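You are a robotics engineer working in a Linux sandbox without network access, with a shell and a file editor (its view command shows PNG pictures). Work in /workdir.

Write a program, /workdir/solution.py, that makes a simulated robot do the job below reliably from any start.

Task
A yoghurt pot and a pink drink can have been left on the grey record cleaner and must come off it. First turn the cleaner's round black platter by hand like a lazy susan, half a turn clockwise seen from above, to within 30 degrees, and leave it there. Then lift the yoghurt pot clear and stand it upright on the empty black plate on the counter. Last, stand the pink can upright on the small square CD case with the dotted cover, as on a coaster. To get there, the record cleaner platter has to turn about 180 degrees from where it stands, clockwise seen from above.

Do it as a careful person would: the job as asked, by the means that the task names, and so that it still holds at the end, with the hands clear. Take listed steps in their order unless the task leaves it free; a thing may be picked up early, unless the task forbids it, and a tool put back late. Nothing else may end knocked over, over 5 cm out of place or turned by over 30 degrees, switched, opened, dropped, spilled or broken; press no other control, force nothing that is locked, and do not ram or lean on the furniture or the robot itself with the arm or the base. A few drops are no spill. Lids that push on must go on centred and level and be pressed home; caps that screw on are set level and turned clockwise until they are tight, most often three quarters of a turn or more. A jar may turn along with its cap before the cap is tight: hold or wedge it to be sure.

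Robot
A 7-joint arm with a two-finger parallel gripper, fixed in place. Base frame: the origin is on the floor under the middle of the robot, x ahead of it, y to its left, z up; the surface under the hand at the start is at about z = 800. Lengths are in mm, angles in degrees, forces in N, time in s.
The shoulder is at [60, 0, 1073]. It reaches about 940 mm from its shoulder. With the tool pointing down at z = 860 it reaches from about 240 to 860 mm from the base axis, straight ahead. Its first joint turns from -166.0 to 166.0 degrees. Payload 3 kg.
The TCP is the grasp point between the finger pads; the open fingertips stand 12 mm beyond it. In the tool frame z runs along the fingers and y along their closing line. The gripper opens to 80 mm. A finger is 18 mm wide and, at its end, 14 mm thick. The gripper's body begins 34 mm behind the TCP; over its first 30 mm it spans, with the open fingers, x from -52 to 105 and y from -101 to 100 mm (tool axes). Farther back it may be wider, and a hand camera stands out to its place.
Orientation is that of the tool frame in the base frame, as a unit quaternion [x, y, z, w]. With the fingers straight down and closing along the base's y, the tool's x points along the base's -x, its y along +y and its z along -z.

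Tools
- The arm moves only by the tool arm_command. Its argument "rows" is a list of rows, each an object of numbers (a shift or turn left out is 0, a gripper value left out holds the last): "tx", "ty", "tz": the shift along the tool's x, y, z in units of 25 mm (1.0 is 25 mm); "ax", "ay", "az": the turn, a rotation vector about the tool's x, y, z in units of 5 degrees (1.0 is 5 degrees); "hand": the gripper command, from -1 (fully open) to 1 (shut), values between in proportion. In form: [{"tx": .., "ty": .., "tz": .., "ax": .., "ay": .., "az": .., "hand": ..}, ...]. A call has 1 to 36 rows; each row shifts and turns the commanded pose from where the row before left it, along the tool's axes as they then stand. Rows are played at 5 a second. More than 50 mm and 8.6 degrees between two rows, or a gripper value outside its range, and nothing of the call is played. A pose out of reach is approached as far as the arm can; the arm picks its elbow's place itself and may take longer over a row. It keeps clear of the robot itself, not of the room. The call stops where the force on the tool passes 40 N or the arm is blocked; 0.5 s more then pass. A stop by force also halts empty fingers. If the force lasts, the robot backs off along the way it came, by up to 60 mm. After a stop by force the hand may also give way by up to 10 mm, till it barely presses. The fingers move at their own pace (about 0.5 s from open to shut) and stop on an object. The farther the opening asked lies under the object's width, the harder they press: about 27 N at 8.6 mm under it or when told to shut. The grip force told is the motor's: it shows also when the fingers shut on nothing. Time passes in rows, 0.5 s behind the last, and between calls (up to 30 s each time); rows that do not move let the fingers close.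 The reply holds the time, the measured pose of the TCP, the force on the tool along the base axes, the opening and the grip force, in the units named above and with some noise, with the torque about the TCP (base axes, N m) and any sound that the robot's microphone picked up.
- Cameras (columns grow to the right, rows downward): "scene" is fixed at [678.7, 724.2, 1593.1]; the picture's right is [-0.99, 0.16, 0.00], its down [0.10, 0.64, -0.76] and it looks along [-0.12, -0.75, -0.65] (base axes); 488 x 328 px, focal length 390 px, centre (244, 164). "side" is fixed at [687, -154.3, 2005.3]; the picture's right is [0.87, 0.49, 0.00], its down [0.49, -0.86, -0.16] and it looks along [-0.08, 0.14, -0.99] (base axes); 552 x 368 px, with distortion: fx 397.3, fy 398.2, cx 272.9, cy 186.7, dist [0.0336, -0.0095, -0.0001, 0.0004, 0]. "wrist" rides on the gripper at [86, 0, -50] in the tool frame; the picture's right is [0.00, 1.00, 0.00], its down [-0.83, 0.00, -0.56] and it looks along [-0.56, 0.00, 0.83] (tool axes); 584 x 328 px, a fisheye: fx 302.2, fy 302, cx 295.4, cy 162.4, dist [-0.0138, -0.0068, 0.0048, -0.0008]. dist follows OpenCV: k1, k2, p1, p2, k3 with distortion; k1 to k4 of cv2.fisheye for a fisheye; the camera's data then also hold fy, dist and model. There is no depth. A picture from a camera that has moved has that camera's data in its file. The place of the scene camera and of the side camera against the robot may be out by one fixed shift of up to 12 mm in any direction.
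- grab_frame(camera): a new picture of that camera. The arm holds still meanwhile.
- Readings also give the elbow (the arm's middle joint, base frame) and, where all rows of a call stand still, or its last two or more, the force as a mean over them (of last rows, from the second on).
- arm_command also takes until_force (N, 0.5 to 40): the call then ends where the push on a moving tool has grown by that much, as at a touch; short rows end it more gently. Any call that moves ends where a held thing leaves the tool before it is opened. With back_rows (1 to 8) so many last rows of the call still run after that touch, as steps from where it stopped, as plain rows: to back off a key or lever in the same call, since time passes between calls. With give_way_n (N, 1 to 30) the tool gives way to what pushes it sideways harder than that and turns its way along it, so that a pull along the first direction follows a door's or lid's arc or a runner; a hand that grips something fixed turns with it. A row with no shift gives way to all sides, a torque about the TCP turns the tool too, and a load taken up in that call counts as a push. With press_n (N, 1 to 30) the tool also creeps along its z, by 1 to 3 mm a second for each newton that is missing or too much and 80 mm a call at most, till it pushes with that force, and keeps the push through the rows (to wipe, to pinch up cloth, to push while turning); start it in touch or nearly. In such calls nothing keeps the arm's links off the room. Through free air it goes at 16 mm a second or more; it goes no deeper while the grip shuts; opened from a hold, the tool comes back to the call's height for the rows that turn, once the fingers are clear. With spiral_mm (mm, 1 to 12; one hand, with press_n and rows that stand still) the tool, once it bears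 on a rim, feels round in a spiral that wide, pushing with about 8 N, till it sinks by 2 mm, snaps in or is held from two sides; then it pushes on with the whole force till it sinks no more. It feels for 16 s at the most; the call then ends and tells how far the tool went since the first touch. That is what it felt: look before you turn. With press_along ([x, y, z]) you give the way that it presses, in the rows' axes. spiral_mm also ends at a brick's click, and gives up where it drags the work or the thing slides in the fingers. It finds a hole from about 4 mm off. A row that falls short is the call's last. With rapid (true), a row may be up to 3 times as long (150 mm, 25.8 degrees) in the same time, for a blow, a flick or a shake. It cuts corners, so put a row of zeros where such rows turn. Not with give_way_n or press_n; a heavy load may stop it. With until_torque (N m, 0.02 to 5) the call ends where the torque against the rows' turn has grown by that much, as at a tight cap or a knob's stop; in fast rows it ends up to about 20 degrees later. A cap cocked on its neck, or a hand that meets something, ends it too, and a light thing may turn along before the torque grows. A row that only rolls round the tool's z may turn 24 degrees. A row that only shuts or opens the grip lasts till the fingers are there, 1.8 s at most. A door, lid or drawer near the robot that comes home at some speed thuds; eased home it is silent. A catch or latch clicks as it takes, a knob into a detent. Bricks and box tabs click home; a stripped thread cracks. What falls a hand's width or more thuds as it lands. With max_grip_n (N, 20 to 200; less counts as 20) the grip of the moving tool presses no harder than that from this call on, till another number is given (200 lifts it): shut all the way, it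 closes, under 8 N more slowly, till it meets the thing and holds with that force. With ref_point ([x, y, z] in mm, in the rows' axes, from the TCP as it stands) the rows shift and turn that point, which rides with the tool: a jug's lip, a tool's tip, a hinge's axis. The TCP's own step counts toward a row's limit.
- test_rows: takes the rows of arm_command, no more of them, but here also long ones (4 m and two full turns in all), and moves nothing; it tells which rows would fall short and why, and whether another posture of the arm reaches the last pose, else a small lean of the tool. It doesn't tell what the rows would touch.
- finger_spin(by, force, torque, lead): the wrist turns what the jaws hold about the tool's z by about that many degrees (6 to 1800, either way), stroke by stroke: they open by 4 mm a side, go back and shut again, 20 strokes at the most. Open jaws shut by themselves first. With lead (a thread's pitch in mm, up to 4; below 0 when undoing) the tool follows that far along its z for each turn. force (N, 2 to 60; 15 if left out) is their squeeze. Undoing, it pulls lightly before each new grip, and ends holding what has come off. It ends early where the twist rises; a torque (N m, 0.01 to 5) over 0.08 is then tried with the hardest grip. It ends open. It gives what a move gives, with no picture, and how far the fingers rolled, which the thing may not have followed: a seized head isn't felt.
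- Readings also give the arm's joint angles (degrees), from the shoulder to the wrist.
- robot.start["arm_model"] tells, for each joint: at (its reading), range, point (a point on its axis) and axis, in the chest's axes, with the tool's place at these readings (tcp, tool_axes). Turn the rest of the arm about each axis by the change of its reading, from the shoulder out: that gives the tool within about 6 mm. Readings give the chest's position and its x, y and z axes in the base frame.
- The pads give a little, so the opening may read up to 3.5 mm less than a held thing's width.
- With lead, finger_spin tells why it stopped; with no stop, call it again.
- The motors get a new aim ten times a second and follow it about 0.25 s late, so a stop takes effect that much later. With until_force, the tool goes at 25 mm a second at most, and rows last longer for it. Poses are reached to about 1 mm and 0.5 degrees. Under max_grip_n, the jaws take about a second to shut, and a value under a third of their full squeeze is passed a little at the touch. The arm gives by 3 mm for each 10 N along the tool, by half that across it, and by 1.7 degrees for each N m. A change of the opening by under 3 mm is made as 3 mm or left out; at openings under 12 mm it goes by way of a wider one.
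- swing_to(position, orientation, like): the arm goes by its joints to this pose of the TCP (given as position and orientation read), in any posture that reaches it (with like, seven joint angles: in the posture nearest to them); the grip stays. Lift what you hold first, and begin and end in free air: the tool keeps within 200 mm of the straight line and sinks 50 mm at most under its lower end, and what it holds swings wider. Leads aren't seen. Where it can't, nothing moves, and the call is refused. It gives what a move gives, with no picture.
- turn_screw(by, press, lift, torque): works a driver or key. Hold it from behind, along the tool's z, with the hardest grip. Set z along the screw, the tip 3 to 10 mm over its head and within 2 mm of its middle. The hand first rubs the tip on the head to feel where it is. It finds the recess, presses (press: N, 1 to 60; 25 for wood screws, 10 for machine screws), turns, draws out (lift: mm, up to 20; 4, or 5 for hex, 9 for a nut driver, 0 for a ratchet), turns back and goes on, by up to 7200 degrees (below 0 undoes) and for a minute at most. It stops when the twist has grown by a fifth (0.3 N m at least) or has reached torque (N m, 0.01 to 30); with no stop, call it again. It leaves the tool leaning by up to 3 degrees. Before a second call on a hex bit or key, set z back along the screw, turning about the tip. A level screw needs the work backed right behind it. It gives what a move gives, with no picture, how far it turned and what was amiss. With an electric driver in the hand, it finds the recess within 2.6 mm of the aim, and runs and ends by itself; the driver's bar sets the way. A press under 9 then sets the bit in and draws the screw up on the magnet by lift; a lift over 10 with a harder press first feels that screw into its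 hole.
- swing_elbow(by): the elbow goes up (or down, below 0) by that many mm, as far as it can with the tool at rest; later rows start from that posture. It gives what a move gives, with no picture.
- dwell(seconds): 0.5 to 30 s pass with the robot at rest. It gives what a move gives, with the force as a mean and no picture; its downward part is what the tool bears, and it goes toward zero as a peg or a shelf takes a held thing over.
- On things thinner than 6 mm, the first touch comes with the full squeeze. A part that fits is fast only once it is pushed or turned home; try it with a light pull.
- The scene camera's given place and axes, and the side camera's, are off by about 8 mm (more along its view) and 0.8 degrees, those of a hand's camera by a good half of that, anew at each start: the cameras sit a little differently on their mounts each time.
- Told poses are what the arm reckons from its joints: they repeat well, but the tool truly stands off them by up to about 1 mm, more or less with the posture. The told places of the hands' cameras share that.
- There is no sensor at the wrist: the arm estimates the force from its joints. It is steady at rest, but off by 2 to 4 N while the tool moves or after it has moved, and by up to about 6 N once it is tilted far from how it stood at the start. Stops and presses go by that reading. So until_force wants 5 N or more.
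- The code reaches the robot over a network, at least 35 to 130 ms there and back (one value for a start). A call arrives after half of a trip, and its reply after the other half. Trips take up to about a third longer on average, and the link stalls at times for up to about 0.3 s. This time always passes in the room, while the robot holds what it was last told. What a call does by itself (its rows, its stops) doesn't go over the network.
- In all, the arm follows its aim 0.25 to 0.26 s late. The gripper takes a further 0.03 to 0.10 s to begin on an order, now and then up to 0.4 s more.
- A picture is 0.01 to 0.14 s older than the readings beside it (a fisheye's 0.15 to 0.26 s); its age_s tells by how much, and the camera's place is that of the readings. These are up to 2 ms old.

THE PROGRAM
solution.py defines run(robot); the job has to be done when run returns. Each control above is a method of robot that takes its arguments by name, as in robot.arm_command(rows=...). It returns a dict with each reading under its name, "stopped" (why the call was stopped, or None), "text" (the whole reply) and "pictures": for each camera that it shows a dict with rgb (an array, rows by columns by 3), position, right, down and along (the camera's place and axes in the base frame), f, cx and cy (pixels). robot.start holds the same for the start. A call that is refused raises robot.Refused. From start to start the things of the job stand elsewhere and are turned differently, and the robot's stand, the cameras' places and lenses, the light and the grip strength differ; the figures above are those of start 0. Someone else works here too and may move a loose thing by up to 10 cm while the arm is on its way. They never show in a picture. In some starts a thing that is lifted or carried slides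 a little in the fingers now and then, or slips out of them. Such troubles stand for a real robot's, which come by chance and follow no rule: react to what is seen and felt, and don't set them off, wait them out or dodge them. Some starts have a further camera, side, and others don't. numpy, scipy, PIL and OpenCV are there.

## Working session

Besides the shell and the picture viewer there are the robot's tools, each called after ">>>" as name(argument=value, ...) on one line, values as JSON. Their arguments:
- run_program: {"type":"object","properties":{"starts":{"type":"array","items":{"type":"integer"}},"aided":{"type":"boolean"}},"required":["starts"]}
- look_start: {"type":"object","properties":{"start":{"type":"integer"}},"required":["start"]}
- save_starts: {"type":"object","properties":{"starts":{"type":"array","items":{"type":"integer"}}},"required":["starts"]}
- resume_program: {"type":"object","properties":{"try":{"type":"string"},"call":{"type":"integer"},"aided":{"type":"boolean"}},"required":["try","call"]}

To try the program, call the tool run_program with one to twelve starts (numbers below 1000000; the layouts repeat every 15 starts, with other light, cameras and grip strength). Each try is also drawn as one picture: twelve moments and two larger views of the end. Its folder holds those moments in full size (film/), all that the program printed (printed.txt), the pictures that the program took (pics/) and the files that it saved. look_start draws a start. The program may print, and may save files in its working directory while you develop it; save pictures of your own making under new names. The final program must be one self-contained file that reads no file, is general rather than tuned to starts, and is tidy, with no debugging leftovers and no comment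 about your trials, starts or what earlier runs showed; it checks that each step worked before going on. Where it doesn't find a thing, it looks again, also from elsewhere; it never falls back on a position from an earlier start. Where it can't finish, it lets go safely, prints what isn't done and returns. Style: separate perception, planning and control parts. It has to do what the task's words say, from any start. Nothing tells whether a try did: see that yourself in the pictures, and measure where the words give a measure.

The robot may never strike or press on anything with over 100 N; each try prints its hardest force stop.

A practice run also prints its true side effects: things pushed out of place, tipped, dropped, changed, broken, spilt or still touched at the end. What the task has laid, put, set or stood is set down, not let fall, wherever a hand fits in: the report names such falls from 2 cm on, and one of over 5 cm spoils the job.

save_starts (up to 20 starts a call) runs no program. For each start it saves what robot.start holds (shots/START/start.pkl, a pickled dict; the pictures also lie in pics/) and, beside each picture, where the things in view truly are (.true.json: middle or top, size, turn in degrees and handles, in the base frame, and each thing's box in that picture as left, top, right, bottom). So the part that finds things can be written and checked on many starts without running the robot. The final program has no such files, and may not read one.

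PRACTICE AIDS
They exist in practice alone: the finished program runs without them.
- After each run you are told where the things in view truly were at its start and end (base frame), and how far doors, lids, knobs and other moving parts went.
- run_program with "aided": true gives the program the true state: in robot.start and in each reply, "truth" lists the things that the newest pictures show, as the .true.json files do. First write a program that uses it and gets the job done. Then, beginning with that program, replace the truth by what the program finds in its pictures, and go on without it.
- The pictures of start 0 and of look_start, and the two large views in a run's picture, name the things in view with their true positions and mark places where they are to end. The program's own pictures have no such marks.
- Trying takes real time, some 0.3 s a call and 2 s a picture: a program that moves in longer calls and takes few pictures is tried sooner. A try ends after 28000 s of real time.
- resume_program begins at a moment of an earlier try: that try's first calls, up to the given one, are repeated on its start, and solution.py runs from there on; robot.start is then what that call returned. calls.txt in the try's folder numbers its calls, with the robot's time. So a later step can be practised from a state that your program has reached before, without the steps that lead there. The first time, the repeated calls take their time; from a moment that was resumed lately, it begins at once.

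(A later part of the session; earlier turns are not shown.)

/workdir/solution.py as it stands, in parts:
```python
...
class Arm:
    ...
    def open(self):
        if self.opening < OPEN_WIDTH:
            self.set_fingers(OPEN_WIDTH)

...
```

>>> run_program(starts=[832,833,834,835,836,837,838,839,840,841,842,843])

```text
start 832: the program ran to its end; ended at 218 s after 89 calls; force stops 0; side effects: none; picture: runs/052_start832/film.png
truly, at the start (base frame, mm): record cleaner platter middle [338.0, 748.0, 924.0], turned to -0.0 degrees (shut 0.0, open 360.0); yoghurt pot middle [377.0, 800.0, 966.0], turned -96.0 degrees; side plate middle [166.0, 375.0, 810.0], turned 44.0 degrees; drink can middle [253.0, 733.0, 989.0], turned -59.0 degrees; compact disc case middle [884.0, 387.0, 805.0], turned -153.0 degrees; record cleaner turn button middle [361.0, 488.0, 913.0], slid to -0.0 (shut 0.0, open 2.0); record cleaner power button middle [389.0, 460.0, 913.0], slid to -0.0 (shut 0.0, open 2.0); record cleaner fluid button middle [332.0, 516.0, 913.0], slid to -0.0 (shut 0.0, open 2.0); record cleaner vacuum button middle [304.0, 544.0, 913.0], slid to -0.0 (shut 0.0, open 2.0); record cleaner velvet lips middle [471.0, 563.0, 935.0], slid to -0.0 (shut 0.0, open 4.0); record cleaner suction arm middle [516.0, 608.0, 948.0], turned to 0.0 degrees (shut 0.0, open 50.0)
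truly, at the end (base frame, mm): record cleaner platter middle [338.0, 748.0, 924.0], turned to 184.0 degrees (shut 0.0, open 360.0); yoghurt pot middle [167.0, 377.0, 840.0], turned 82.0 degrees; side plate middle [166.0, 375.0, 810.0], turned 44.0 degrees; drink can middle [884.0, 387.0, 868.0], turned 72.0 degrees; compact disc case middle [884.0, 387.0, 805.0], turned -153.0 degrees; record cleaner fluid button middle [332.0, 516.0, 913.0], slid to -0.0 (shut 0.0, open 2.0); record cleaner vacuum button middle [304.0, 544.0, 913.0], slid to -0.0 (shut 0.0, open 2.0); record cleaner turn button middle [361.0, 488.0, 913.0], slid to -0.0 (shut 0.0, open 2.0); record cleaner power button middle [389.0, 460.0, 913.0], slid to -0.0 (shut 0.0, open 2.0); record cleaner velvet lips middle [471.0, 563.0, 935.0], slid to -0.0 (shut 0.0, open 4.0); velvet record brush middle [0.0, 566.0, 816.0], turned 125.0 degrees
truly, parts that move: record cleaner platter turns from 0 (shut) to 360 (open) degrees: -0 at the start, -0.1 to 184.8 on the way, 184 at the end; record cleaner turn button slides from 0 (shut) to 2 (open) mm: -0 at the start, -0 to -0 on the way, -0 at the end; record cleaner power button slides from 0 (shut) to 2 (open) mm: -0 at the start, -0 to -0 on the way, -0 at the end; record cleaner fluid button slides from 0 (shut) to 2 (open) mm: -0 at the start, -0 to -0 on the way, -0 at the end; record cleaner vacuum button slides from 0 (shut) to 2 (open) mm: -0 at the start, -0 to -0 on the way, -0 at the end; record cleaner velvet lips slides from 0 (shut) to 4 (open) mm: -0 at the start, -0 to -0 on the way, -0 at the end; record cleaner suction arm turns from 0 (shut) to 50 (open) degrees: 0 at the start, 0 to 0 on the way, 0 at the end; disc polisher crank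 turns from 0 (shut) to 360 (open) degrees: 0 at the start, 0 to 0 on the way, 0 at the end
Done; the platter has turned by 183 degrees.

start 833: the program ran to its end; ended at 217 s after 89 calls; force stops 0; side effects: none; picture: runs/052_start833/film.png
truly, at the start (base frame, mm): record cleaner platter middle [338.0, 748.0, 924.0], turned to -0.0 degrees (shut 0.0, open 360.0); yoghurt pot middle [383.0, 785.0, 966.0], turned -50.0 degrees; side plate middle [175.0, 402.0, 810.0], turned 125.0 degrees; drink can middle [261.0, 770.0, 989.0], turned -42.0 degrees; compact disc case middle [769.0, 266.0, 805.0], turned -94.0 degrees; record cleaner vacuum button middle [304.0, 544.0, 913.0], slid to -0.0 (shut 0.0, open 2.0); record cleaner fluid button middle [332.0, 516.0, 913.0], slid to -0.0 (shut 0.0, open 2.0); record cleaner turn button middle [361.0, 488.0, 913.0], slid to -0.0 (shut 0.0, open 2.0); record cleaner power button middle [389.0, 460.0, 913.0], slid to -0.0 (shut 0.0, open 2.0); record cleaner velvet lips middle [471.0, 563.0, 935.0], slid to -0.0 (shut 0.0, open 4.0); record cleaner suction arm middle [516.0, 608.0, 948.0], turned to 0.0 degrees (shut 0.0, open 50.0); record cleaner middle [361.0, 700.0, 867.0], turned -45.0 degrees; velvet record brush middle [0.0, 566.0, 816.0], turned 125.0 degrees
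truly, at the end (base frame, mm): record cleaner platter middle [338.0, 748.0, 924.0], turned to 186.5 degrees (shut 0.0, open 360.0); yoghurt pot middle [175.0, 402.0, 840.0], turned 126.0 degrees; side plate middle [175.0, 402.0, 810.0], turned 125.0 degrees; drink can middle [770.0, 268.0, 868.0], turned 89.0 degrees; compact disc case middle [769.0, 266.0, 805.0], turned -94.0 degrees; record cleaner fluid button middle [332.0, 516.0, 913.0], slid to -0.0 (shut 0.0, open 2.0); record cleaner vacuum button middle [304.0, 544.0, 913.0], slid to -0.0 (shut 0.0, open 2.0); record cleaner turn button middle [361.0, 488.0, 913.0], slid to -0.0 (shut 0.0, open 2.0); record cleaner power button middle [389.0, 460.0, 913.0], slid to -0.0 (shut 0.0, open 2.0); record cleaner velvet lips middle [471.0, 563.0, 935.0], slid to -0.0 (shut 0.0, open 4.0); velvet record brush middle [0.0, 566.0, 816.0], turned 125.0 degrees
truly, parts that move: record cleaner platter turns from 0 (shut) to 360 (open) degrees: -0 at the start, -0.2 to 186.5 on the way, 186.5 at the end; record cleaner vacuum button slides from 0 (shut) to 2 (open) mm: -0 at the start, -0 to -0 on the way, -0 at the end; record cleaner fluid button slides from 0 (shut) to 2 (open) mm: -0 at the start, -0 to -0 on the way, -0 at the end; record cleaner turn button slides from 0 (shut) to 2 (open) mm: -0 at the start, -0 to -0 on the way, -0 at the end; record cleaner power button slides from 0 (shut) to 2 (open) mm: -0 at the start, -0 to -0 on the way, -0 at the end; record cleaner velvet lips slides from 0 (shut) to 4 (open) mm: -0 at the start, -0 to -0 on the way, -0 at the end; record cleaner suction arm turns from 0 (shut) to 50 (open) degrees: 0 at the start, 0 to 0 on the way, 0 at the end; disc polisher lid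 turns from 0 (shut) to 105 (open) degrees: -0 at the start, -0 to -0 on the way, -0 at the end
Done; the platter has turned by 186 degrees.

start 834: the program ran to its end; ended at 221 s after 90 calls; force stops 0; side effects: none; picture: runs/052_start834/film.png
truly, at the start (base frame, mm): record cleaner platter middle [338.0, 748.0, 924.0], turned to -0.0 degrees (shut 0.0, open 360.0); yoghurt pot middle [378.0, 745.0, 966.0], turned 58.0 degrees; side plate middle [158.0, 411.0, 810.0], turned 111.0 degrees; drink can middle [288.0, 672.0, 989.0], turned 155.0 degrees; compact disc case middle [816.0, 225.0, 805.0], turned 100.0 degrees; record cleaner vacuum button middle [304.0, 544.0, 913.0], slid to -0.0 (shut 0.0, open 2.0); record cleaner fluid button middle [332.0, 516.0, 913.0], slid to -0.0 (shut 0.0, open 2.0); velvet record brush middle [0.0, 566.0, 816.0], turned 125.0 degrees
truly, at the end (base frame, mm): record cleaner platter middle [338.0, 748.0, 924.0], turned to 182.0 degrees (shut 0.0, open 360.0); yoghurt pot middle [159.0, 418.0, 840.0], turned -127.0 degrees; side plate middle [158.0, 411.0, 810.0], turned 111.0 degrees; drink can middle [816.0, 223.0, 868.0], turned -81.0 degrees; compact disc case middle [816.0, 225.0, 805.0], turned 100.0 degrees; record cleaner vacuum button middle [304.0, 544.0, 913.0], slid to -0.0 (shut 0.0, open 2.0); record cleaner fluid button middle [332.0, 516.0, 913.0], slid to -0.0 (shut 0.0, open 2.0); record cleaner turn button middle [361.0, 488.0, 913.0], slid to -0.0 (shut 0.0, open 2.0); record cleaner power button middle [389.0, 460.0, 913.0], slid to -0.0 (shut 0.0, open 2.0); velvet record brush middle [0.0, 566.0, 816.0], turned 125.0 degrees; record cleaner velvet lips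 middle [471.0, 563.0, 935.0], slid to -0.0 (shut 0.0, open 4.0)
truly, parts that move: record cleaner platter turns from 0 (shut) to 360 (open) degrees: -0 at the start, -0 to 182.2 on the way, 182 at the end; record cleaner vacuum button slides from 0 (shut) to 2 (open) mm: -0 at the start, -0 to -0 on the way, -0 at the end; record cleaner fluid button slides from 0 (shut) to 2 (open) mm: -0 at the start, -0 to -0 on the way, -0 at the end; record cleaner turn button slides from 0 (shut) to 2 (open) mm: -0 at the start, -0 to -0 on the way, -0 at the end; record cleaner power button slides from 0 (shut) to 2 (open) mm: -0 at the start, -0 to -0 on the way, -0 at the end; record cleaner suction arm turns from 0 (shut) to 50 (open) degrees: 0 at the start, 0 to 0 on the way, 0 at the end; record cleaner velvet lips slides from 0 (shut) to 4 (open) mm: -0 at the start, -0 to -0 on the way, -0 at the end; disc polisher lid turns from 0 (shut) to 105 (open) degrees: -0 at the start, -0 to -0 on the way, -0 at the end
Done; the platter has turned by 183 degrees.

start 835: the program ran to its end; ended at 181 s after 79 calls; force stops 0; side effects: none; picture: runs/052_start835/film.png
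truly, at the start (base frame, mm): record cleaner platter middle [374.0, 713.0, 924.0], turned to 0.0 degrees (shut 0.0, open 360.0); yoghurt pot middle [444.0, 745.0, 966.0], turned -29.0 degrees; side plate middle [253.0, 334.0, 810.0], turned -127.0 degrees; drink can middle [307.0, 682.0, 989.0], turned -42.0 degrees; compact disc case middle [852.0, 317.0, 805.0], turned -44.0 degrees; record cleaner fluid button middle [368.0, 481.0, 913.0], slid to -0.0 (shut 0.0, open 2.0); record cleaner turn button middle [396.0, 452.0, 913.0], slid to -0.0 (shut 0.0, open 2.0); record cleaner vacuum button middle [340.0, 509.0, 913.0], slid to -0.0 (shut 0.0, open 2.0); record cleaner power button middle [424.0, 424.0, 913.0], slid to -0.0 (shut 0.0, open 2.0); record cleaner velvet lips middle [506.0, 527.0, 935.0], slid to -0.0 (shut 0.0, open 4.0); record cleaner suction arm middle [551.0, 572.0, 948.0], turned to 0.0 degrees (shut 0.0, open 50.0)
truly, at the end (base frame, mm): record cleaner platter middle [374.0, 713.0, 924.0], turned to 182.7 degrees (shut 0.0, open 360.0); yoghurt pot middle [254.0, 332.0, 840.0], turned 141.0 degrees; side plate middle [253.0, 334.0, 810.0], turned -127.0 degrees; drink can middle [852.0, 319.0, 868.0], turned 103.0 degrees; compact disc case middle [852.0, 317.0, 805.0], turned -44.0 degrees; record cleaner turn button middle [396.0, 452.0, 913.0], slid to -0.0 (shut 0.0, open 2.0); record cleaner fluid button middle [368.0, 481.0, 913.0], slid to -0.0 (shut 0.0, open 2.0); record cleaner power button middle [424.0, 424.0, 913.0], slid to -0.0 (shut 0.0, open 2.0); record cleaner vacuum button middle [340.0, 509.0, 913.0], slid to -0.0 (shut 0.0, open 2.0); record cleaner velvet lips middle [506.0, 527.0, 935.0], slid to -0.0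 (shut 0.0, open 4.0); disc polisher crank middle [536.0, 231.0, 850.0], turned to 0.0 degrees (shut 0.0, open 360.0); record cleaner suction arm middle [551.0, 572.0, 948.0], turned to 0.0 degrees (shut 0.0, open 50.0); velvet record brush middle [35.0, 530.0, 816.0], turned 125.0 degrees
truly, parts that move: record cleaner platter turns from 0 (shut) to 360 (open) degrees: 0 at the start, 0 to 182.7 on the way, 182.7 at the end; record cleaner fluid button slides from 0 (shut) to 2 (open) mm: -0 at the start, -0 to -0 on the way, -0 at the end; record cleaner turn button slides from 0 (shut) to 2 (open) mm: -0 at the start, -0 to -0 on the way, -0 at the end; record cleaner vacuum button slides from 0 (shut) to 2 (open) mm: -0 at the start, -0 to -0 on the way, -0 at the end; record cleaner power button slides from 0 (shut) to 2 (open) mm: -0 at the start, -0 to -0 on the way, -0 at the end; record cleaner velvet lips slides from 0 (shut) to 4 (open) mm: -0 at the start, -0 to -0 on the way, -0 at the end; record cleaner suction arm turns from 0 (shut) to 50 (open) degrees: 0 at the start, 0 to 0 on the way, 0 at the end; disc polisher lid turns from 0 (shut) to 105 (open) degrees: -0 at the start, -0 to -0 on the way, -0 at the end
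Done; the platter has turned by 183 degrees.

start 836: the program ran to its end; ended at 190 s after 79 calls; force stops 0; side effects: none; picture: runs/052_start836/film.png
truly, at the start (base frame, mm): record cleaner platter middle [374.0, 713.0, 924.0], turned to -0.0 degrees (shut 0.0, open 360.0); yoghurt pot middle [398.0, 767.0, 966.0], turned -17.0 degrees; side plate middle [246.0, 304.0, 810.0], turned -131.0 degrees; drink can middle [345.0, 665.0, 989.0], turned -150.0 degrees; compact disc case middle [878.0, 255.0, 805.0], turned 43.0 degrees; record cleaner vacuum button middle [340.0, 509.0, 913.0], slid to -0.0 (shut 0.0, open 2.0); record cleaner fluid button middle [368.0, 481.0, 913.0], slid to -0.0 (shut 0.0, open 2.0); record cleaner turn button middle [396.0, 452.0, 913.0], slid to -0.0 (shut 0.0, open 2.0); record cleaner power button middle [424.0, 424.0, 913.0], slid to -0.0 (shut 0.0, open 2.0)
truly, at the end (base frame, mm): record cleaner platter middle [374.0, 713.0, 924.0], turned to 180.4 degrees (shut 0.0, open 360.0); yoghurt pot middle [247.0, 304.0, 840.0], turned 156.0 degrees; side plate middle [246.0, 304.0, 810.0], turned -131.0 degrees; drink can middle [875.0, 254.0, 868.0], turned -18.0 degrees; compact disc case middle [878.0, 255.0, 805.0], turned 43.0 degrees; record cleaner turn button middle [396.0, 452.0, 913.0], slid to -0.0 (shut 0.0, open 2.0); record cleaner fluid button middle [368.0, 481.0, 913.0], slid to -0.0 (shut 0.0, open 2.0); record cleaner power button middle [424.0, 424.0, 913.0], slid to -0.0 (shut 0.0, open 2.0); record cleaner vacuum button middle [340.0, 509.0, 913.0], slid to -0.0 (shut 0.0, open 2.0); record cleaner velvet lips middle [506.0, 527.0, 935.0], slid to -0.0 (shut 0.0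, open 4.0); disc polisher crank middle [536.0, 231.0, 850.0], turned to 0.0 degrees (shut 0.0, open 360.0); record cleaner suction arm middle [551.0, 572.0, 948.0], turned to 0.0 degrees (shut 0.0, open 50.0)
truly, parts that move: record cleaner platter turns from 0 (shut) to 360 (open) degrees: -0 at the start, -0.3 to 180.4 on the way, 180.4 at the end; record cleaner vacuum button slides from 0 (shut) to 2 (open) mm: -0 at the start, -0 to -0 on the way, -0 at the end; record cleaner fluid button slides from 0 (shut) to 2 (open) mm: -0 at the start, -0 to -0 on the way, -0 at the end; record cleaner turn button slides from 0 (shut) to 2 (open) mm: -0 at the start, -0 to -0 on the way, -0 at the end; record cleaner power button slides from 0 (shut) to 2 (open) mm: -0 at the start, -0 to -0 on the way, -0 at the end; record cleaner velvet lips slides from 0 (shut) to 4 (open) mm: -0 at the start, -0 to -0 on the way, -0 at the end; record cleaner suction arm turns from 0 (shut) to 50 (open) degrees: 0 at the start, 0 to 0 on the way, 0 at the end; disc polisher lid turns from 0 (shut) to 105 (open) degrees: -0 at the start, -0 to -0 on the way, -0 at the end
Done; the platter has turned by 181 degrees.

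start 837: the program ran to its end; ended at 210 s after 85 calls; force stops 0; side effects: none; picture: runs/052_start837/film.png
truly, at the start (base frame, mm): record cleaner platter middle [338.0, 748.0, 924.0], turned to 0.0 degrees (shut 0.0, open 360.0); yoghurt pot middle [418.0, 807.0, 966.0], turned 119.0 degrees; side plate middle [228.0, 346.0, 810.0], turned 139.0 degrees; drink can middle [271.0, 736.0, 989.0], turned -52.0 degrees; compact disc case middle [738.0, 228.0, 805.0], turned -13.0 degrees; disc polisher crank middle [500.0, 266.0, 850.0], turned to 0.0 degrees (shut 0.0, open 360.0); disc polisher middle [552.0, 325.0, 820.0], turned -45.0 degrees; disc polisher lid middle [586.0, 360.0, 842.0], turned to -0.0 degrees (shut 0.0, open 105.0); disc middle [580.0, 42.0, 801.0], turned 29.0 degrees; record cleaner power button middle [389.0, 460.0, 913.0], slid to -0.0 (shut 0.0, open 2.0)
truly, at the end (base frame, mm): record cleaner platter middle [338.0, 748.0, 924.0], turned to 181.8 degrees (shut 0.0, open 360.0); yoghurt pot middle [228.0, 345.0, 840.0], turned -72.0 degrees; side plate middle [228.0, 346.0, 810.0], turned 139.0 degrees; drink can middle [737.0, 228.0, 868.0], turned 79.0 degrees; compact disc case middle [738.0, 228.0, 805.0], turned -13.0 degrees; record cleaner turn button middle [361.0, 488.0, 913.0], slid to -0.0 (shut 0.0, open 2.0); record cleaner power button middle [389.0, 460.0, 913.0], slid to -0.0 (shut 0.0, open 2.0); record cleaner fluid button middle [332.0, 516.0, 913.0], slid to -0.0 (shut 0.0, open 2.0); record cleaner vacuum button middle [304.0, 544.0, 913.0], slid to -0.0 (shut 0.0, open 2.0); record cleaner velvet lips middle [471.0, 563.0, 935.0], slid to -0.0 (shut 0.0, open 4.0); disc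 polisher crank middle [500.0, 266.0, 850.0], turned to 0.0 degrees (shut 0.0, open 360.0); record cleaner suction arm middle [516.0, 608.0, 948.0], turned to 0.0 degrees (shut 0.0, open 50.0)
truly, parts that move: record cleaner platter turns from 0 (shut) to 360 (open) degrees: 0 at the start, -0.5 to 181.8 on the way, 181.8 at the end; disc polisher crank turns from 0 (shut) to 360 (open) degrees: 0 at the start, 0 to 0 on the way, 0 at the end; disc polisher lid turns from 0 (shut) to 105 (open) degrees: -0 at the start, -0 to -0 on the way, -0 at the end; record cleaner power button slides from 0 (shut) to 2 (open) mm: -0 at the start, -0 to -0 on the way, -0 at the end; record cleaner fluid button slides from 0 (shut) to 2 (open) mm: -0 at the start, -0 to -0 on the way, -0 at the end; record cleaner vacuum button slides from 0 (shut) to 2 (open) mm: -0 at the start, -0 to -0 on the way, -0 at the end; record cleaner turn button slides from 0 (shut) to 2 (open) mm: -0 at the start, -0 to -0 on the way, -0 at the end; record cleaner velvet lips slides from 0 (shut) to 4 (open) mm: -0 at the start, -0 to -0 on the way, -0 at the end
Done; the platter has turned by 182 degrees.

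start 838: the program ran to its end; ended at 177 s after 72 calls; force stops 0; side effects: none; picture: runs/052_start838/film.png
truly, at the start (base frame, mm): record cleaner platter middle [409.0, 607.0, 924.0], turned to -0.0 degrees (shut 0.0, open 360.0); yoghurt pot middle [372.0, 689.0, 966.0], turned 111.0 degrees; side plate middle [361.0, 163.0, 810.0], turned 45.0 degrees; drink can middle [400.0, 564.0, 989.0], turned -48.0 degrees; compact disc case middle [916.0, 195.0, 805.0], turned -37.0 degrees; record cleaner vacuum button middle [375.0, 403.0, 913.0], slid to -0.0 (shut 0.0, open 2.0); record cleaner fluid button middle [403.0, 375.0, 913.0], slid to -0.0 (shut 0.0, open 2.0); record cleaner turn button middle [431.0, 346.0, 913.0], slid to -0.0 (shut 0.0, open 2.0); record cleaner power button middle [460.0, 318.0, 913.0], slid to -0.0 (shut 0.0, open 2.0); record cleaner velvet lips middle [542.0, 421.0, 935.0], slid to -0.0 (shut 0.0, open 4.0); record cleaner suction arm middle [587.0, 466.0, 948.0], turned to 0.0 degrees (shut 0.0, open 50.0); record cleaner middle [431.0, 559.0, 867.0], turned -45.0 degrees; velvet record brush middle [71.0, 424.0, 816.0], turned 125.0 degrees
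truly, at the end (base frame, mm): record cleaner platter middle [409.0, 607.0, 924.0], turned to 182.2 degrees (shut 0.0, open 360.0); yoghurt pot middle [360.0, 162.0, 840.0], turned -94.0 degrees; side plate middle [361.0, 163.0, 810.0], turned 45.0 degrees; drink can middle [915.0, 198.0, 868.0], turned 83.0 degrees; compact disc case middle [916.0, 195.0, 805.0], turned -37.0 degrees; record cleaner power button middle [460.0, 318.0, 913.0], slid to -0.0 (shut 0.0, open 2.0); record cleaner turn button middle [431.0, 346.0, 913.0], slid to -0.0 (shut 0.0, open 2.0); record cleaner fluid button middle [403.0, 375.0, 913.0], slid to -0.0 (shut 0.0, open 2.0); record cleaner vacuum button middle [375.0, 403.0, 913.0], slid to -0.0 (shut 0.0, open 2.0); record cleaner velvet lips middle [542.0, 421.0, 935.0], slid to -0.0 (shut 0.0, open 4.0); disc polisher crank middle [571.0, 125.0, 850.0], turned to 0.0 degrees (shut 0.0, open 360.0); record cleaner suction arm middle [587.0, 466.0, 948.0], turned to 0.0 degrees (shut 0.0, open 50.0); disc polisher middle [622.0, 184.0, 820.0], turned -45.0 degrees; disc polisher lid middle [657.0, 218.0, 842.0], turned to -0.0 degrees (shut 0.0, open 105.0)
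truly, parts that move: record cleaner platter turns from 0 (shut) to 360 (open) degrees: -0 at the start, -0 to 182.2 on the way, 182.2 at the end; record cleaner vacuum button slides from 0 (shut) to 2 (open) mm: -0 at the start, -0 to -0 on the way, -0 at the end; record cleaner fluid button slides from 0 (shut) to 2 (open) mm: -0 at the start, -0 to -0 on the way, -0 at the end; record cleaner turn button slides from 0 (shut) to 2 (open) mm: -0 at the start, -0 to -0 on the way, -0 at the end; record cleaner power button slides from 0 (shut) to 2 (open) mm: -0 at the start, -0 to -0 on the way, -0 at the end; record cleaner velvet lips slides from 0 (shut) to 4 (open) mm: -0 at the start, -0 to -0 on the way, -0 at the end; record cleaner suction arm turns from 0 (shut) to 50 (open) degrees: 0 at the start, 0 to 0 on the way, 0 at the end; disc polisher lid turns from 0 (shut) to 105 (open) degrees: -0 at the start, -0 to -0 on the way, -0 at the end
Done; the platter has turned by 183 degrees.

start 839: the program ran to its end; ended at 211 s after 88 calls; force stops 0; side effects: none; picture: runs/052_start839/film.png
truly, at the start (base frame, mm): record cleaner platter middle [338.0, 748.0, 924.0], turned to 0.0 degrees (shut 0.0, open 360.0); yoghurt pot middle [403.0, 768.0, 966.0], turned -68.0 degrees; side plate middle [187.0, 363.0, 810.0], turned -142.0 degrees; drink can middle [326.0, 689.0, 989.0], turned -42.0 degrees; compact disc case middle [805.0, 225.0, 805.0], turned -141.0 degrees; record cleaner power button middle [389.0, 460.0, 913.0], slid to -0.0 (shut 0.0, open 2.0); record cleaner turn button middle [361.0, 488.0, 913.0], slid to -0.0 (shut 0.0, open 2.0); record cleaner fluid button middle [332.0, 516.0, 913.0], slid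 to -0.0 (shut 0.0, open 2.0); record cleaner vacuum button middle [304.0, 544.0, 913.0], slid to -0.0 (shut 0.0, open 2.0); record cleaner velvet lips middle [471.0, 563.0, 935.0], slid to -0.0 (shut 0.0, open 4.0); disc polisher crank middle [500.0, 266.0, 850.0], turned to 0.0 degrees (shut 0.0, open 360.0); record cleaner suction arm middle [516.0, 608.0, 948.0], turned to 0.0 degrees (shut 0.0, open 50.0)
truly, at the end (base frame, mm): record cleaner platter middle [338.0, 748.0, 924.0], turned to 182.6 degrees (shut 0.0, open 360.0); yoghurt pot middle [188.0, 362.0, 840.0], turned 108.0 degrees; side plate middle [187.0, 363.0, 810.0], turned -142.0 degrees; drink can middle [807.0, 224.0, 868.0], turned 80.0 degrees; compact disc case middle [805.0, 225.0, 805.0], turned -141.0 degrees; record cleaner fluid button middle [332.0, 516.0, 913.0], slid to -0.0 (shut 0.0, open 2.0); record cleaner turn button middle [361.0, 488.0, 913.0], slid to -0.0 (shut 0.0, open 2.0); record cleaner vacuum button middle [304.0, 544.0, 913.0], slid to -0.0 (shut 0.0, open 2.0); record cleaner power button middle [389.0, 460.0, 913.0], slid to -0.0 (shut 0.0, open 2.0); record cleaner velvet lips middle [471.0, 563.0, 935.0], slid to -0.0 (shut 0.0, open 4.0); velvet record brush middle [0.0, 566.0, 816.0], turned 125.0 degrees; disc polisher crank middle [500.0, 266.0, 850.0], turned to 0.0 degrees (shut 0.0, open 360.0)
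truly, parts that move: record cleaner platter turns from 0 (shut) to 360 (open) degrees: 0 at the start, -0.3 to 182.7 on the way, 182.6 at the end; record cleaner power button slides from 0 (shut) to 2 (open) mm: -0 at the start, -0 to -0 on the way, -0 at the end; record cleaner turn button slides from 0 (shut) to 2 (open) mm: -0 at the start, -0 to -0 on the way, -0 at the end; record cleaner fluid button slides from 0 (shut) to 2 (open) mm: -0 at the start, -0 to -0 on the way, -0 at the end; record cleaner vacuum button slides from 0 (shut) to 2 (open) mm: -0 at the start, -0 to -0 on the way, -0 at the end; record cleaner velvet lips slides from 0 (shut) to 4 (open) mm: -0 at the start, -0 to -0 on the way, -0 at the end; disc polisher crank turns from 0 (shut) to 360 (open) degrees: 0 at the start, 0 to 0 on the way, 0 at the end; record cleaner suction arm turns from 0 (shut) to 50 (open) degrees: 0 at the start, 0 to 0 on the way, 0 at the end
Done; the platter has turned by 183 degrees.

start 840: the program ran to its end; ended at 183 s after 75 calls; force stops 0; side effects: none; picture: runs/052_start840/film.png
truly, at the start (base frame, mm): record cleaner platter middle [768.0, 290.0, 924.0], turned to 0.0 degrees (shut 0.0, open 360.0); yoghurt pot middle [795.0, 314.0, 966.0], turned 90.0 degrees; side plate middle [418.0, 166.0, 810.0], turned -175.0 degrees; drink can middle [682.0, 283.0, 989.0], turned 21.0 degrees; compact disc case middle [614.0, -391.0, 805.0], turned -122.0 degrees; velvet record brush middle [400.0, 400.0, 816.0], turned 80.0 degrees; record cleaner vacuum button middle [600.0, 170.0, 913.0], slid to -0.0 (shut 0.0, open 2.0); record cleaner fluid button middle [600.0, 130.0, 913.0], slid to -0.0 (shut 0.0, open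 2.0); record cleaner turn button middle [600.0, 90.0, 913.0], slid to -0.0 (shut 0.0, open 2.0)
truly, at the end (base frame, mm): record cleaner platter middle [768.0, 290.0, 924.0], turned to 176.8 degrees (shut 0.0, open 360.0); yoghurt pot middle [417.0, 165.0, 840.0], turned -85.0 degrees; side plate middle [418.0, 166.0, 810.0], turned -175.0 degrees; drink can middle [616.0, -390.0, 868.0], turned 147.0 degrees; compact disc case middle [614.0, -391.0, 805.0], turned -122.0 degrees; record cleaner vacuum button middle [600.0, 170.0, 913.0], slid to -0.0 (shut 0.0, open 2.0); record cleaner fluid button middle [600.0, 130.0, 913.0], slid to -0.0 (shut 0.0, open 2.0); record cleaner turn button middle [600.0, 90.0, 913.0], slid to -0.0 (shut 0.0, open 2.0); record cleaner power button middle [600.0, 50.0, 913.0], slid to -0.0 (shut 0.0, open 2.0); record cleaner velvet lips middle [731.0, 65.0, 935.0], slid to -0.0 (shut 0.0, open 4.0); velvet record brush middle [400.0, 400.0, 816.0], turned 80.0 degrees; record cleaner suction arm middle [795.0, 65.0, 948.0], turned to 0.0 degrees (shut 0.0, open 50.0); record cleaner middle [750.0, 240.0, 867.0], turned -90.0 degrees
truly, parts that move: record cleaner platter turns from 0 (shut) to 360 (open) degrees: 0 at the start, -0.1 to 178.4 on the way, 176.8 at the end; record cleaner vacuum button slides from 0 (shut) to 2 (open) mm: -0 at the start, -0 to -0 on the way, -0 at the end; record cleaner fluid button slides from 0 (shut) to 2 (open) mm: -0 at the start, -0 to -0 on the way, -0 at the end; record cleaner turn button slides from 0 (shut) to 2 (open) mm: -0 at the start, -0 to -0 on the way, -0 at the end; record cleaner power button slides from 0 (shut) to 2 (open) mm: -0 at the start, -0 to -0 on the way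, -0 at the end; record cleaner velvet lips slides from 0 (shut) to 4 (open) mm: -0 at the start, -0 to -0 on the way, -0 at the end; record cleaner suction arm turns from 0 (shut) to 50 (open) degrees: 0 at the start, 0 to 0 on the way, 0 at the end; disc polisher lid turns from 0 (shut) to 105 (open) degrees: -0 at the start, -0 to -0 on the way, -0 at the end
Done; the platter has turned by 178 degrees.

start 841: the program ran to its end; ended at 172 s after 74 calls; force stops 0; side effects: none; picture: runs/052_start841/film.png
truly, at the start (base frame, mm): record cleaner platter middle [718.0, 290.0, 924.0], turned to 0.0 degrees (shut 0.0, open 360.0); yoghurt pot middle [778.0, 342.0, 966.0], turned -160.0 degrees; side plate middle [371.0, 55.0, 810.0], turned 87.0 degrees; drink can middle [675.0, 325.0, 989.0], turned -96.0 degrees; compact disc case middle [812.0, -301.0, 805.0], turned -164.0 degrees; disc polisher crank middle [492.0, -165.0, 850.0], turned to 0.0 degrees (shut 0.0, open 360.0); record cleaner power button middle [550.0, 50.0, 913.0], slid to -0.0 (shut 0.0, open 2.0); record cleaner turn button middle [550.0, 90.0, 913.0], slid to -0.0 (shut 0.0, open 2.0); disc polisher middle [570.0, -160.0, 820.0], turned -90.0 degrees; disc polisher lid middle [619.0, -160.0, 842.0], turned to -0.0 degrees (shut 0.0, open 105.0); record cleaner fluid button middle [550.0, 130.0, 913.0], slid to -0.0 (shut 0.0, open 2.0)
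truly, at the end (base frame, mm): record cleaner platter middle [718.0, 290.0, 924.0], turned to 179.8 degrees (shut 0.0, open 360.0); yoghurt pot middle [366.0, 56.0, 840.0], turned 174.0 degrees; side plate middle [371.0, 55.0, 810.0], turned 87.0 degrees; drink can middle [813.0, -301.0, 868.0], turned 41.0 degrees; compact disc case middle [812.0, -301.0, 805.0], turned -164.0 degrees; record cleaner turn button middle [550.0, 90.0, 913.0], slid to -0.0 (shut 0.0, open 2.0); record cleaner power button middle [550.0, 50.0, 913.0], slid to -0.0 (shut 0.0, open 2.0); record cleaner fluid button middle [550.0, 130.0, 913.0], slid to -0.0 (shut 0.0, open 2.0); record cleaner vacuum button middle [550.0, 170.0, 913.0], slid to -0.0 (shut 0.0, open 2.0); record cleaner velvet lips middle [681.0, 65.0, 935.0], slid to -0.0 (shut 0.0, open 4.0); record cleaner suction arm middle [745.0, 65.0, 948.0], turned to 0.0 degrees (shut 0.0, open 50.0); disc polisher crank middle [492.0, -165.0, 850.0], turned to 0.0 degrees (shut 0.0, open 360.0); disc polisher middle [570.0, -160.0, 820.0], turned -90.0 degrees; record cleaner middle [700.0, 240.0, 867.0], turned -90.0 degrees; disc polisher lid middle [619.0, -160.0, 842.0], turned to -0.0 degrees (shut 0.0, open 105.0)
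truly, parts that move: record cleaner platter turns from 0 (shut) to 360 (open) degrees: 0 at the start, -0.5 to 180.8 on the way, 179.8 at the end; disc polisher crank turns from 0 (shut) to 360 (open) degrees: 0 at the start, 0 to 0 on the way, 0 at the end; record cleaner power button slides from 0 (shut) to 2 (open) mm: -0 at the start, -0 to -0 on the way, -0 at the end; record cleaner turn button slides from 0 (shut) to 2 (open) mm: -0 at the start, -0 to -0 on the way, -0 at the end; disc polisher lid turns from 0 (shut) to 105 (open) degrees: -0 at the start, -0 to -0 on the way, -0 at the end; record cleaner fluid button slides from 0 (shut) to 2 (open) mm: -0 at the start, -0 to -0 on the way, -0 at the end; record cleaner vacuum button slides from 0 (shut) to 2 (open) mm: -0 at the start, -0 to -0 on the way, -0 at the end; record cleaner velvet lips slides from 0 (shut) to 4 (open) mm: -0 at the start, -0 to -0 on the way, -0 at the end
Done; the platter has turned by 180 degrees.

start 842: the program ran to its end; ended at 197 s after 81 calls; force stops 0; side effects: none; picture: runs/052_start842/film.png
truly, at the start (base frame, mm): record cleaner platter middle [374.0, 713.0, 924.0], turned to 0.0 degrees (shut 0.0, open 360.0); yoghurt pot middle [412.0, 728.0, 966.0], turned -28.0 degrees; side plate middle [251.0, 340.0, 810.0], turned 43.0 degrees; drink can middle [325.0, 635.0, 989.0], turned 102.0 degrees; compact disc case middle [853.0, 256.0, 805.0], turned 73.0 degrees; record cleaner power button middle [424.0, 424.0, 913.0], slid to -0.0 (shut 0.0, open 2.0); disc polisher crank middle [536.0, 231.0, 850.0], turned to 0.0 degrees (shut 0.0, open 360.0); record cleaner turn button middle [396.0, 452.0, 913.0], slid to -0.0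 (shut 0.0, open 2.0)
truly, at the end (base frame, mm): record cleaner platter middle [374.0, 713.0, 924.0], turned to 181.2 degrees (shut 0.0, open 360.0); yoghurt pot middle [250.0, 340.0, 840.0], turned 142.0 degrees; side plate middle [251.0, 340.0, 810.0], turned 43.0 degrees; drink can middle [851.0, 254.0, 868.0], turned -135.0 degrees; compact disc case middle [853.0, 256.0, 805.0], turned 73.0 degrees; record cleaner fluid button middle [368.0, 481.0, 913.0], slid to -0.0 (shut 0.0, open 2.0); record cleaner turn button middle [396.0, 452.0, 913.0], slid to -0.0 (shut 0.0, open 2.0); record cleaner vacuum button middle [340.0, 509.0, 913.0], slid to -0.0 (shut 0.0, open 2.0); record cleaner power button middle [424.0, 424.0, 913.0], slid to -0.0 (shut 0.0, open 2.0); record cleaner velvet lips middle [506.0, 527.0, 935.0], slid to -0.0 (shut 0.0, open 4.0); disc polisher crank middle [536.0, 231.0, 850.0], turned to 0.0 degrees (shut 0.0, open 360.0); record cleaner suction arm middle [551.0, 572.0, 948.0], turned to 0.0 degrees (shut 0.0, open 50.0); velvet record brush middle [35.0, 530.0, 816.0], turned 125.0 degrees
truly, parts that move: record cleaner platter turns from 0 (shut) to 360 (open) degrees: 0 at the start, -0.3 to 181.9 on the way, 181.2 at the end; record cleaner power button slides from 0 (shut) to 2 (open) mm: -0 at the start, -0 to -0 on the way, -0 at the end; disc polisher crank turns from 0 (shut) to 360 (open) degrees: 0 at the start, 0 to 0 on the way, 0 at the end; record cleaner turn button slides from 0 (shut) to 2 (open) mm: -0 at the start, -0 to -0 on the way, -0 at the end; record cleaner vacuum button slides from 0 (shut) to 2 (open) mm: -0 at the start, -0 to -0 on the way, -0 at the end; record cleaner fluid button slides from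 0 (shut) to 2 (open) mm: -0 at the start, -0 to -0 on the way, -0 at the end; record cleaner suction arm turns from 0 (shut) to 50 (open) degrees: 0 at the start, 0 to 0 on the way, 0 at the end; record cleaner velvet lips slides from 0 (shut) to 4 (open) mm: -0 at the start, -0 to -0 on the way, -0 at the end
Done; the platter has turned by 182 degrees.

start 843: the program ran to its end; ended at 203 s after 82 calls; force stops 0; side effects: none; picture: runs/052_start843/film.png
truly, at the start (base frame, mm): record cleaner platter middle [374.0, 783.0, 924.0], turned to -0.0 degrees (shut 0.0, open 360.0); yoghurt pot middle [398.0, 855.0, 966.0], turned 168.0 degrees; side plate middle [312.0, 391.0, 810.0], turned -132.0 degrees; drink can middle [286.0, 800.0, 989.0], turned 121.0 degrees; compact disc case middle [742.0, 170.0, 805.0], turned -62.0 degrees; velvet record brush middle [35.0, 601.0, 816.0], turned 125.0 degrees
truly, at the end (base frame, mm): record cleaner platter middle [374.0, 783.0, 924.0], turned to 179.2 degrees (shut 0.0, open 360.0); yoghurt pot middle [310.0, 388.0, 840.0], turned -22.0 degrees; side plate middle [312.0, 391.0, 810.0], turned -132.0 degrees; drink can middle [743.0, 170.0, 868.0], turned -107.0 degrees; compact disc case middle [742.0, 170.0, 805.0], turned -62.0 degrees; record cleaner power button middle [424.0, 495.0, 913.0], slid to -0.0 (shut 0.0, open 2.0); record cleaner turn button middle [396.0, 523.0, 913.0], slid to -0.0 (shut 0.0, open 2.0); record cleaner fluid button middle [368.0, 551.0, 913.0], slid to -0.0 (shut 0.0, open 2.0); record cleaner vacuum button middle [340.0, 580.0, 913.0], slid to -0.0 (shut 0.0, open 2.0); disc polisher crank middle [536.0, 302.0, 850.0], turned to 0.0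 degrees (shut 0.0, open 360.0); record cleaner suction arm middle [551.0, 643.0, 948.0], turned to 0.0 degrees (shut 0.0, open 50.0); disc polisher middle [587.0, 360.0, 820.0], turned -45.0 degrees
truly, parts that move: record cleaner platter turns from 0 (shut) to 360 (open) degrees: -0 at the start, -0.1 to 179.4 on the way, 179.2 at the end; record cleaner vacuum button slides from 0 (shut) to 2 (open) mm: -0 at the start, -0 to -0 on the way, -0 at the end; record cleaner fluid button slides from 0 (shut) to 2 (open) mm: -0 at the start, -0 to -0 on the way, -0 at the end; record cleaner turn button slides from 0 (shut) to 2 (open) mm: -0 at the start, -0 to -0 on the way, -0 at the end; record cleaner power button slides from 0 (shut) to 2 (open) mm: -0 at the start, -0 to -0 on the way, -0 at the end; record cleaner suction arm turns from 0 (shut) to 50 (open) degrees: 0 at the start, 0 to 0 on the way, 0 at the end; record cleaner velvet lips slides from 0 (shut) to 4 (open) mm: -0 at the start, -0 to -0 on the way, -0 at the end; disc polisher lid turns from 0 (shut) to 105 (open) degrees: -0 at the start, -0 to -0 on the way, -0 at the end
Done; the platter has turned by 180 degrees.
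```

```bash
cd /workdir && python3 - <<'E'
import glob
from PIL import Image, ImageDraw
W,H=488,328
s=Image.new('RGB',(W*4,H*3))
for i,n in enumerate(range(832,844)):
    im=Image.open(sorted(glob.glob(f'runs/052_start{n}/film/*.png'))[-1]).convert('RGB').resize((W,H))
    ImageDraw.Draw(im).text((4,4),str(n),fill=(255,255,0)); s.paste(im,((i%4)*W,(i//4)*H))
s.save('/tmp/ends052.png')
E
cmp solution.py runs/052_start843/solution.py && echo "same as tried"; grep -c Setback runs/052_start*/printed.txt; grep -nE "truth|\bopen\(['\"]|pickle|imwrite" solution.py; rm -rf __pycache__; mv solution_final_045.py dev_bak_045/
```

```text
same as tried
runs/052_start832/printed.txt:0
runs/052_start833/printed.txt:0
runs/052_start834/printed.txt:0
runs/052_start835/printed.txt:0
runs/052_start836/printed.txt:0
runs/052_start837/printed.txt:0
runs/052_start838/printed.txt:0
runs/052_start839/printed.txt:0
runs/052_start840/printed.txt:0
runs/052_start841/printed.txt:0
runs/052_start842/printed.txt:0
runs/052_start843/printed.txt:0
```

View /tmp/ends052.png

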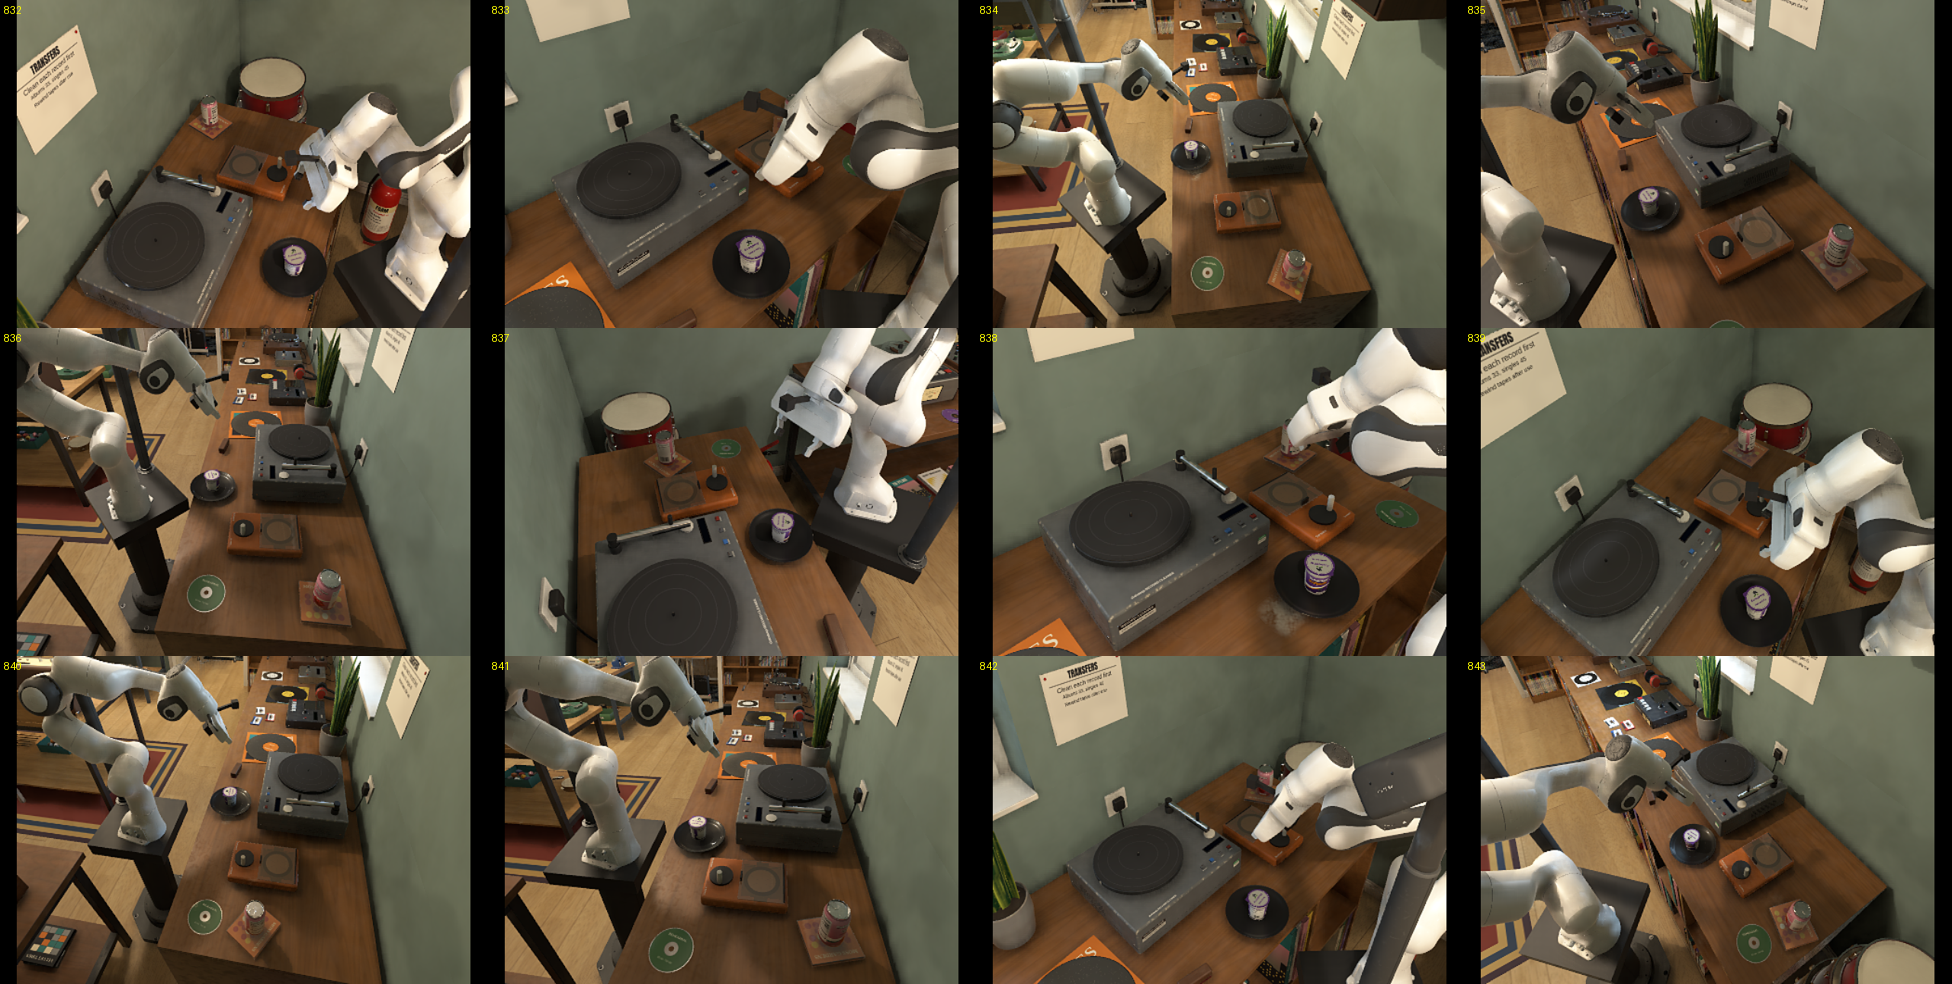

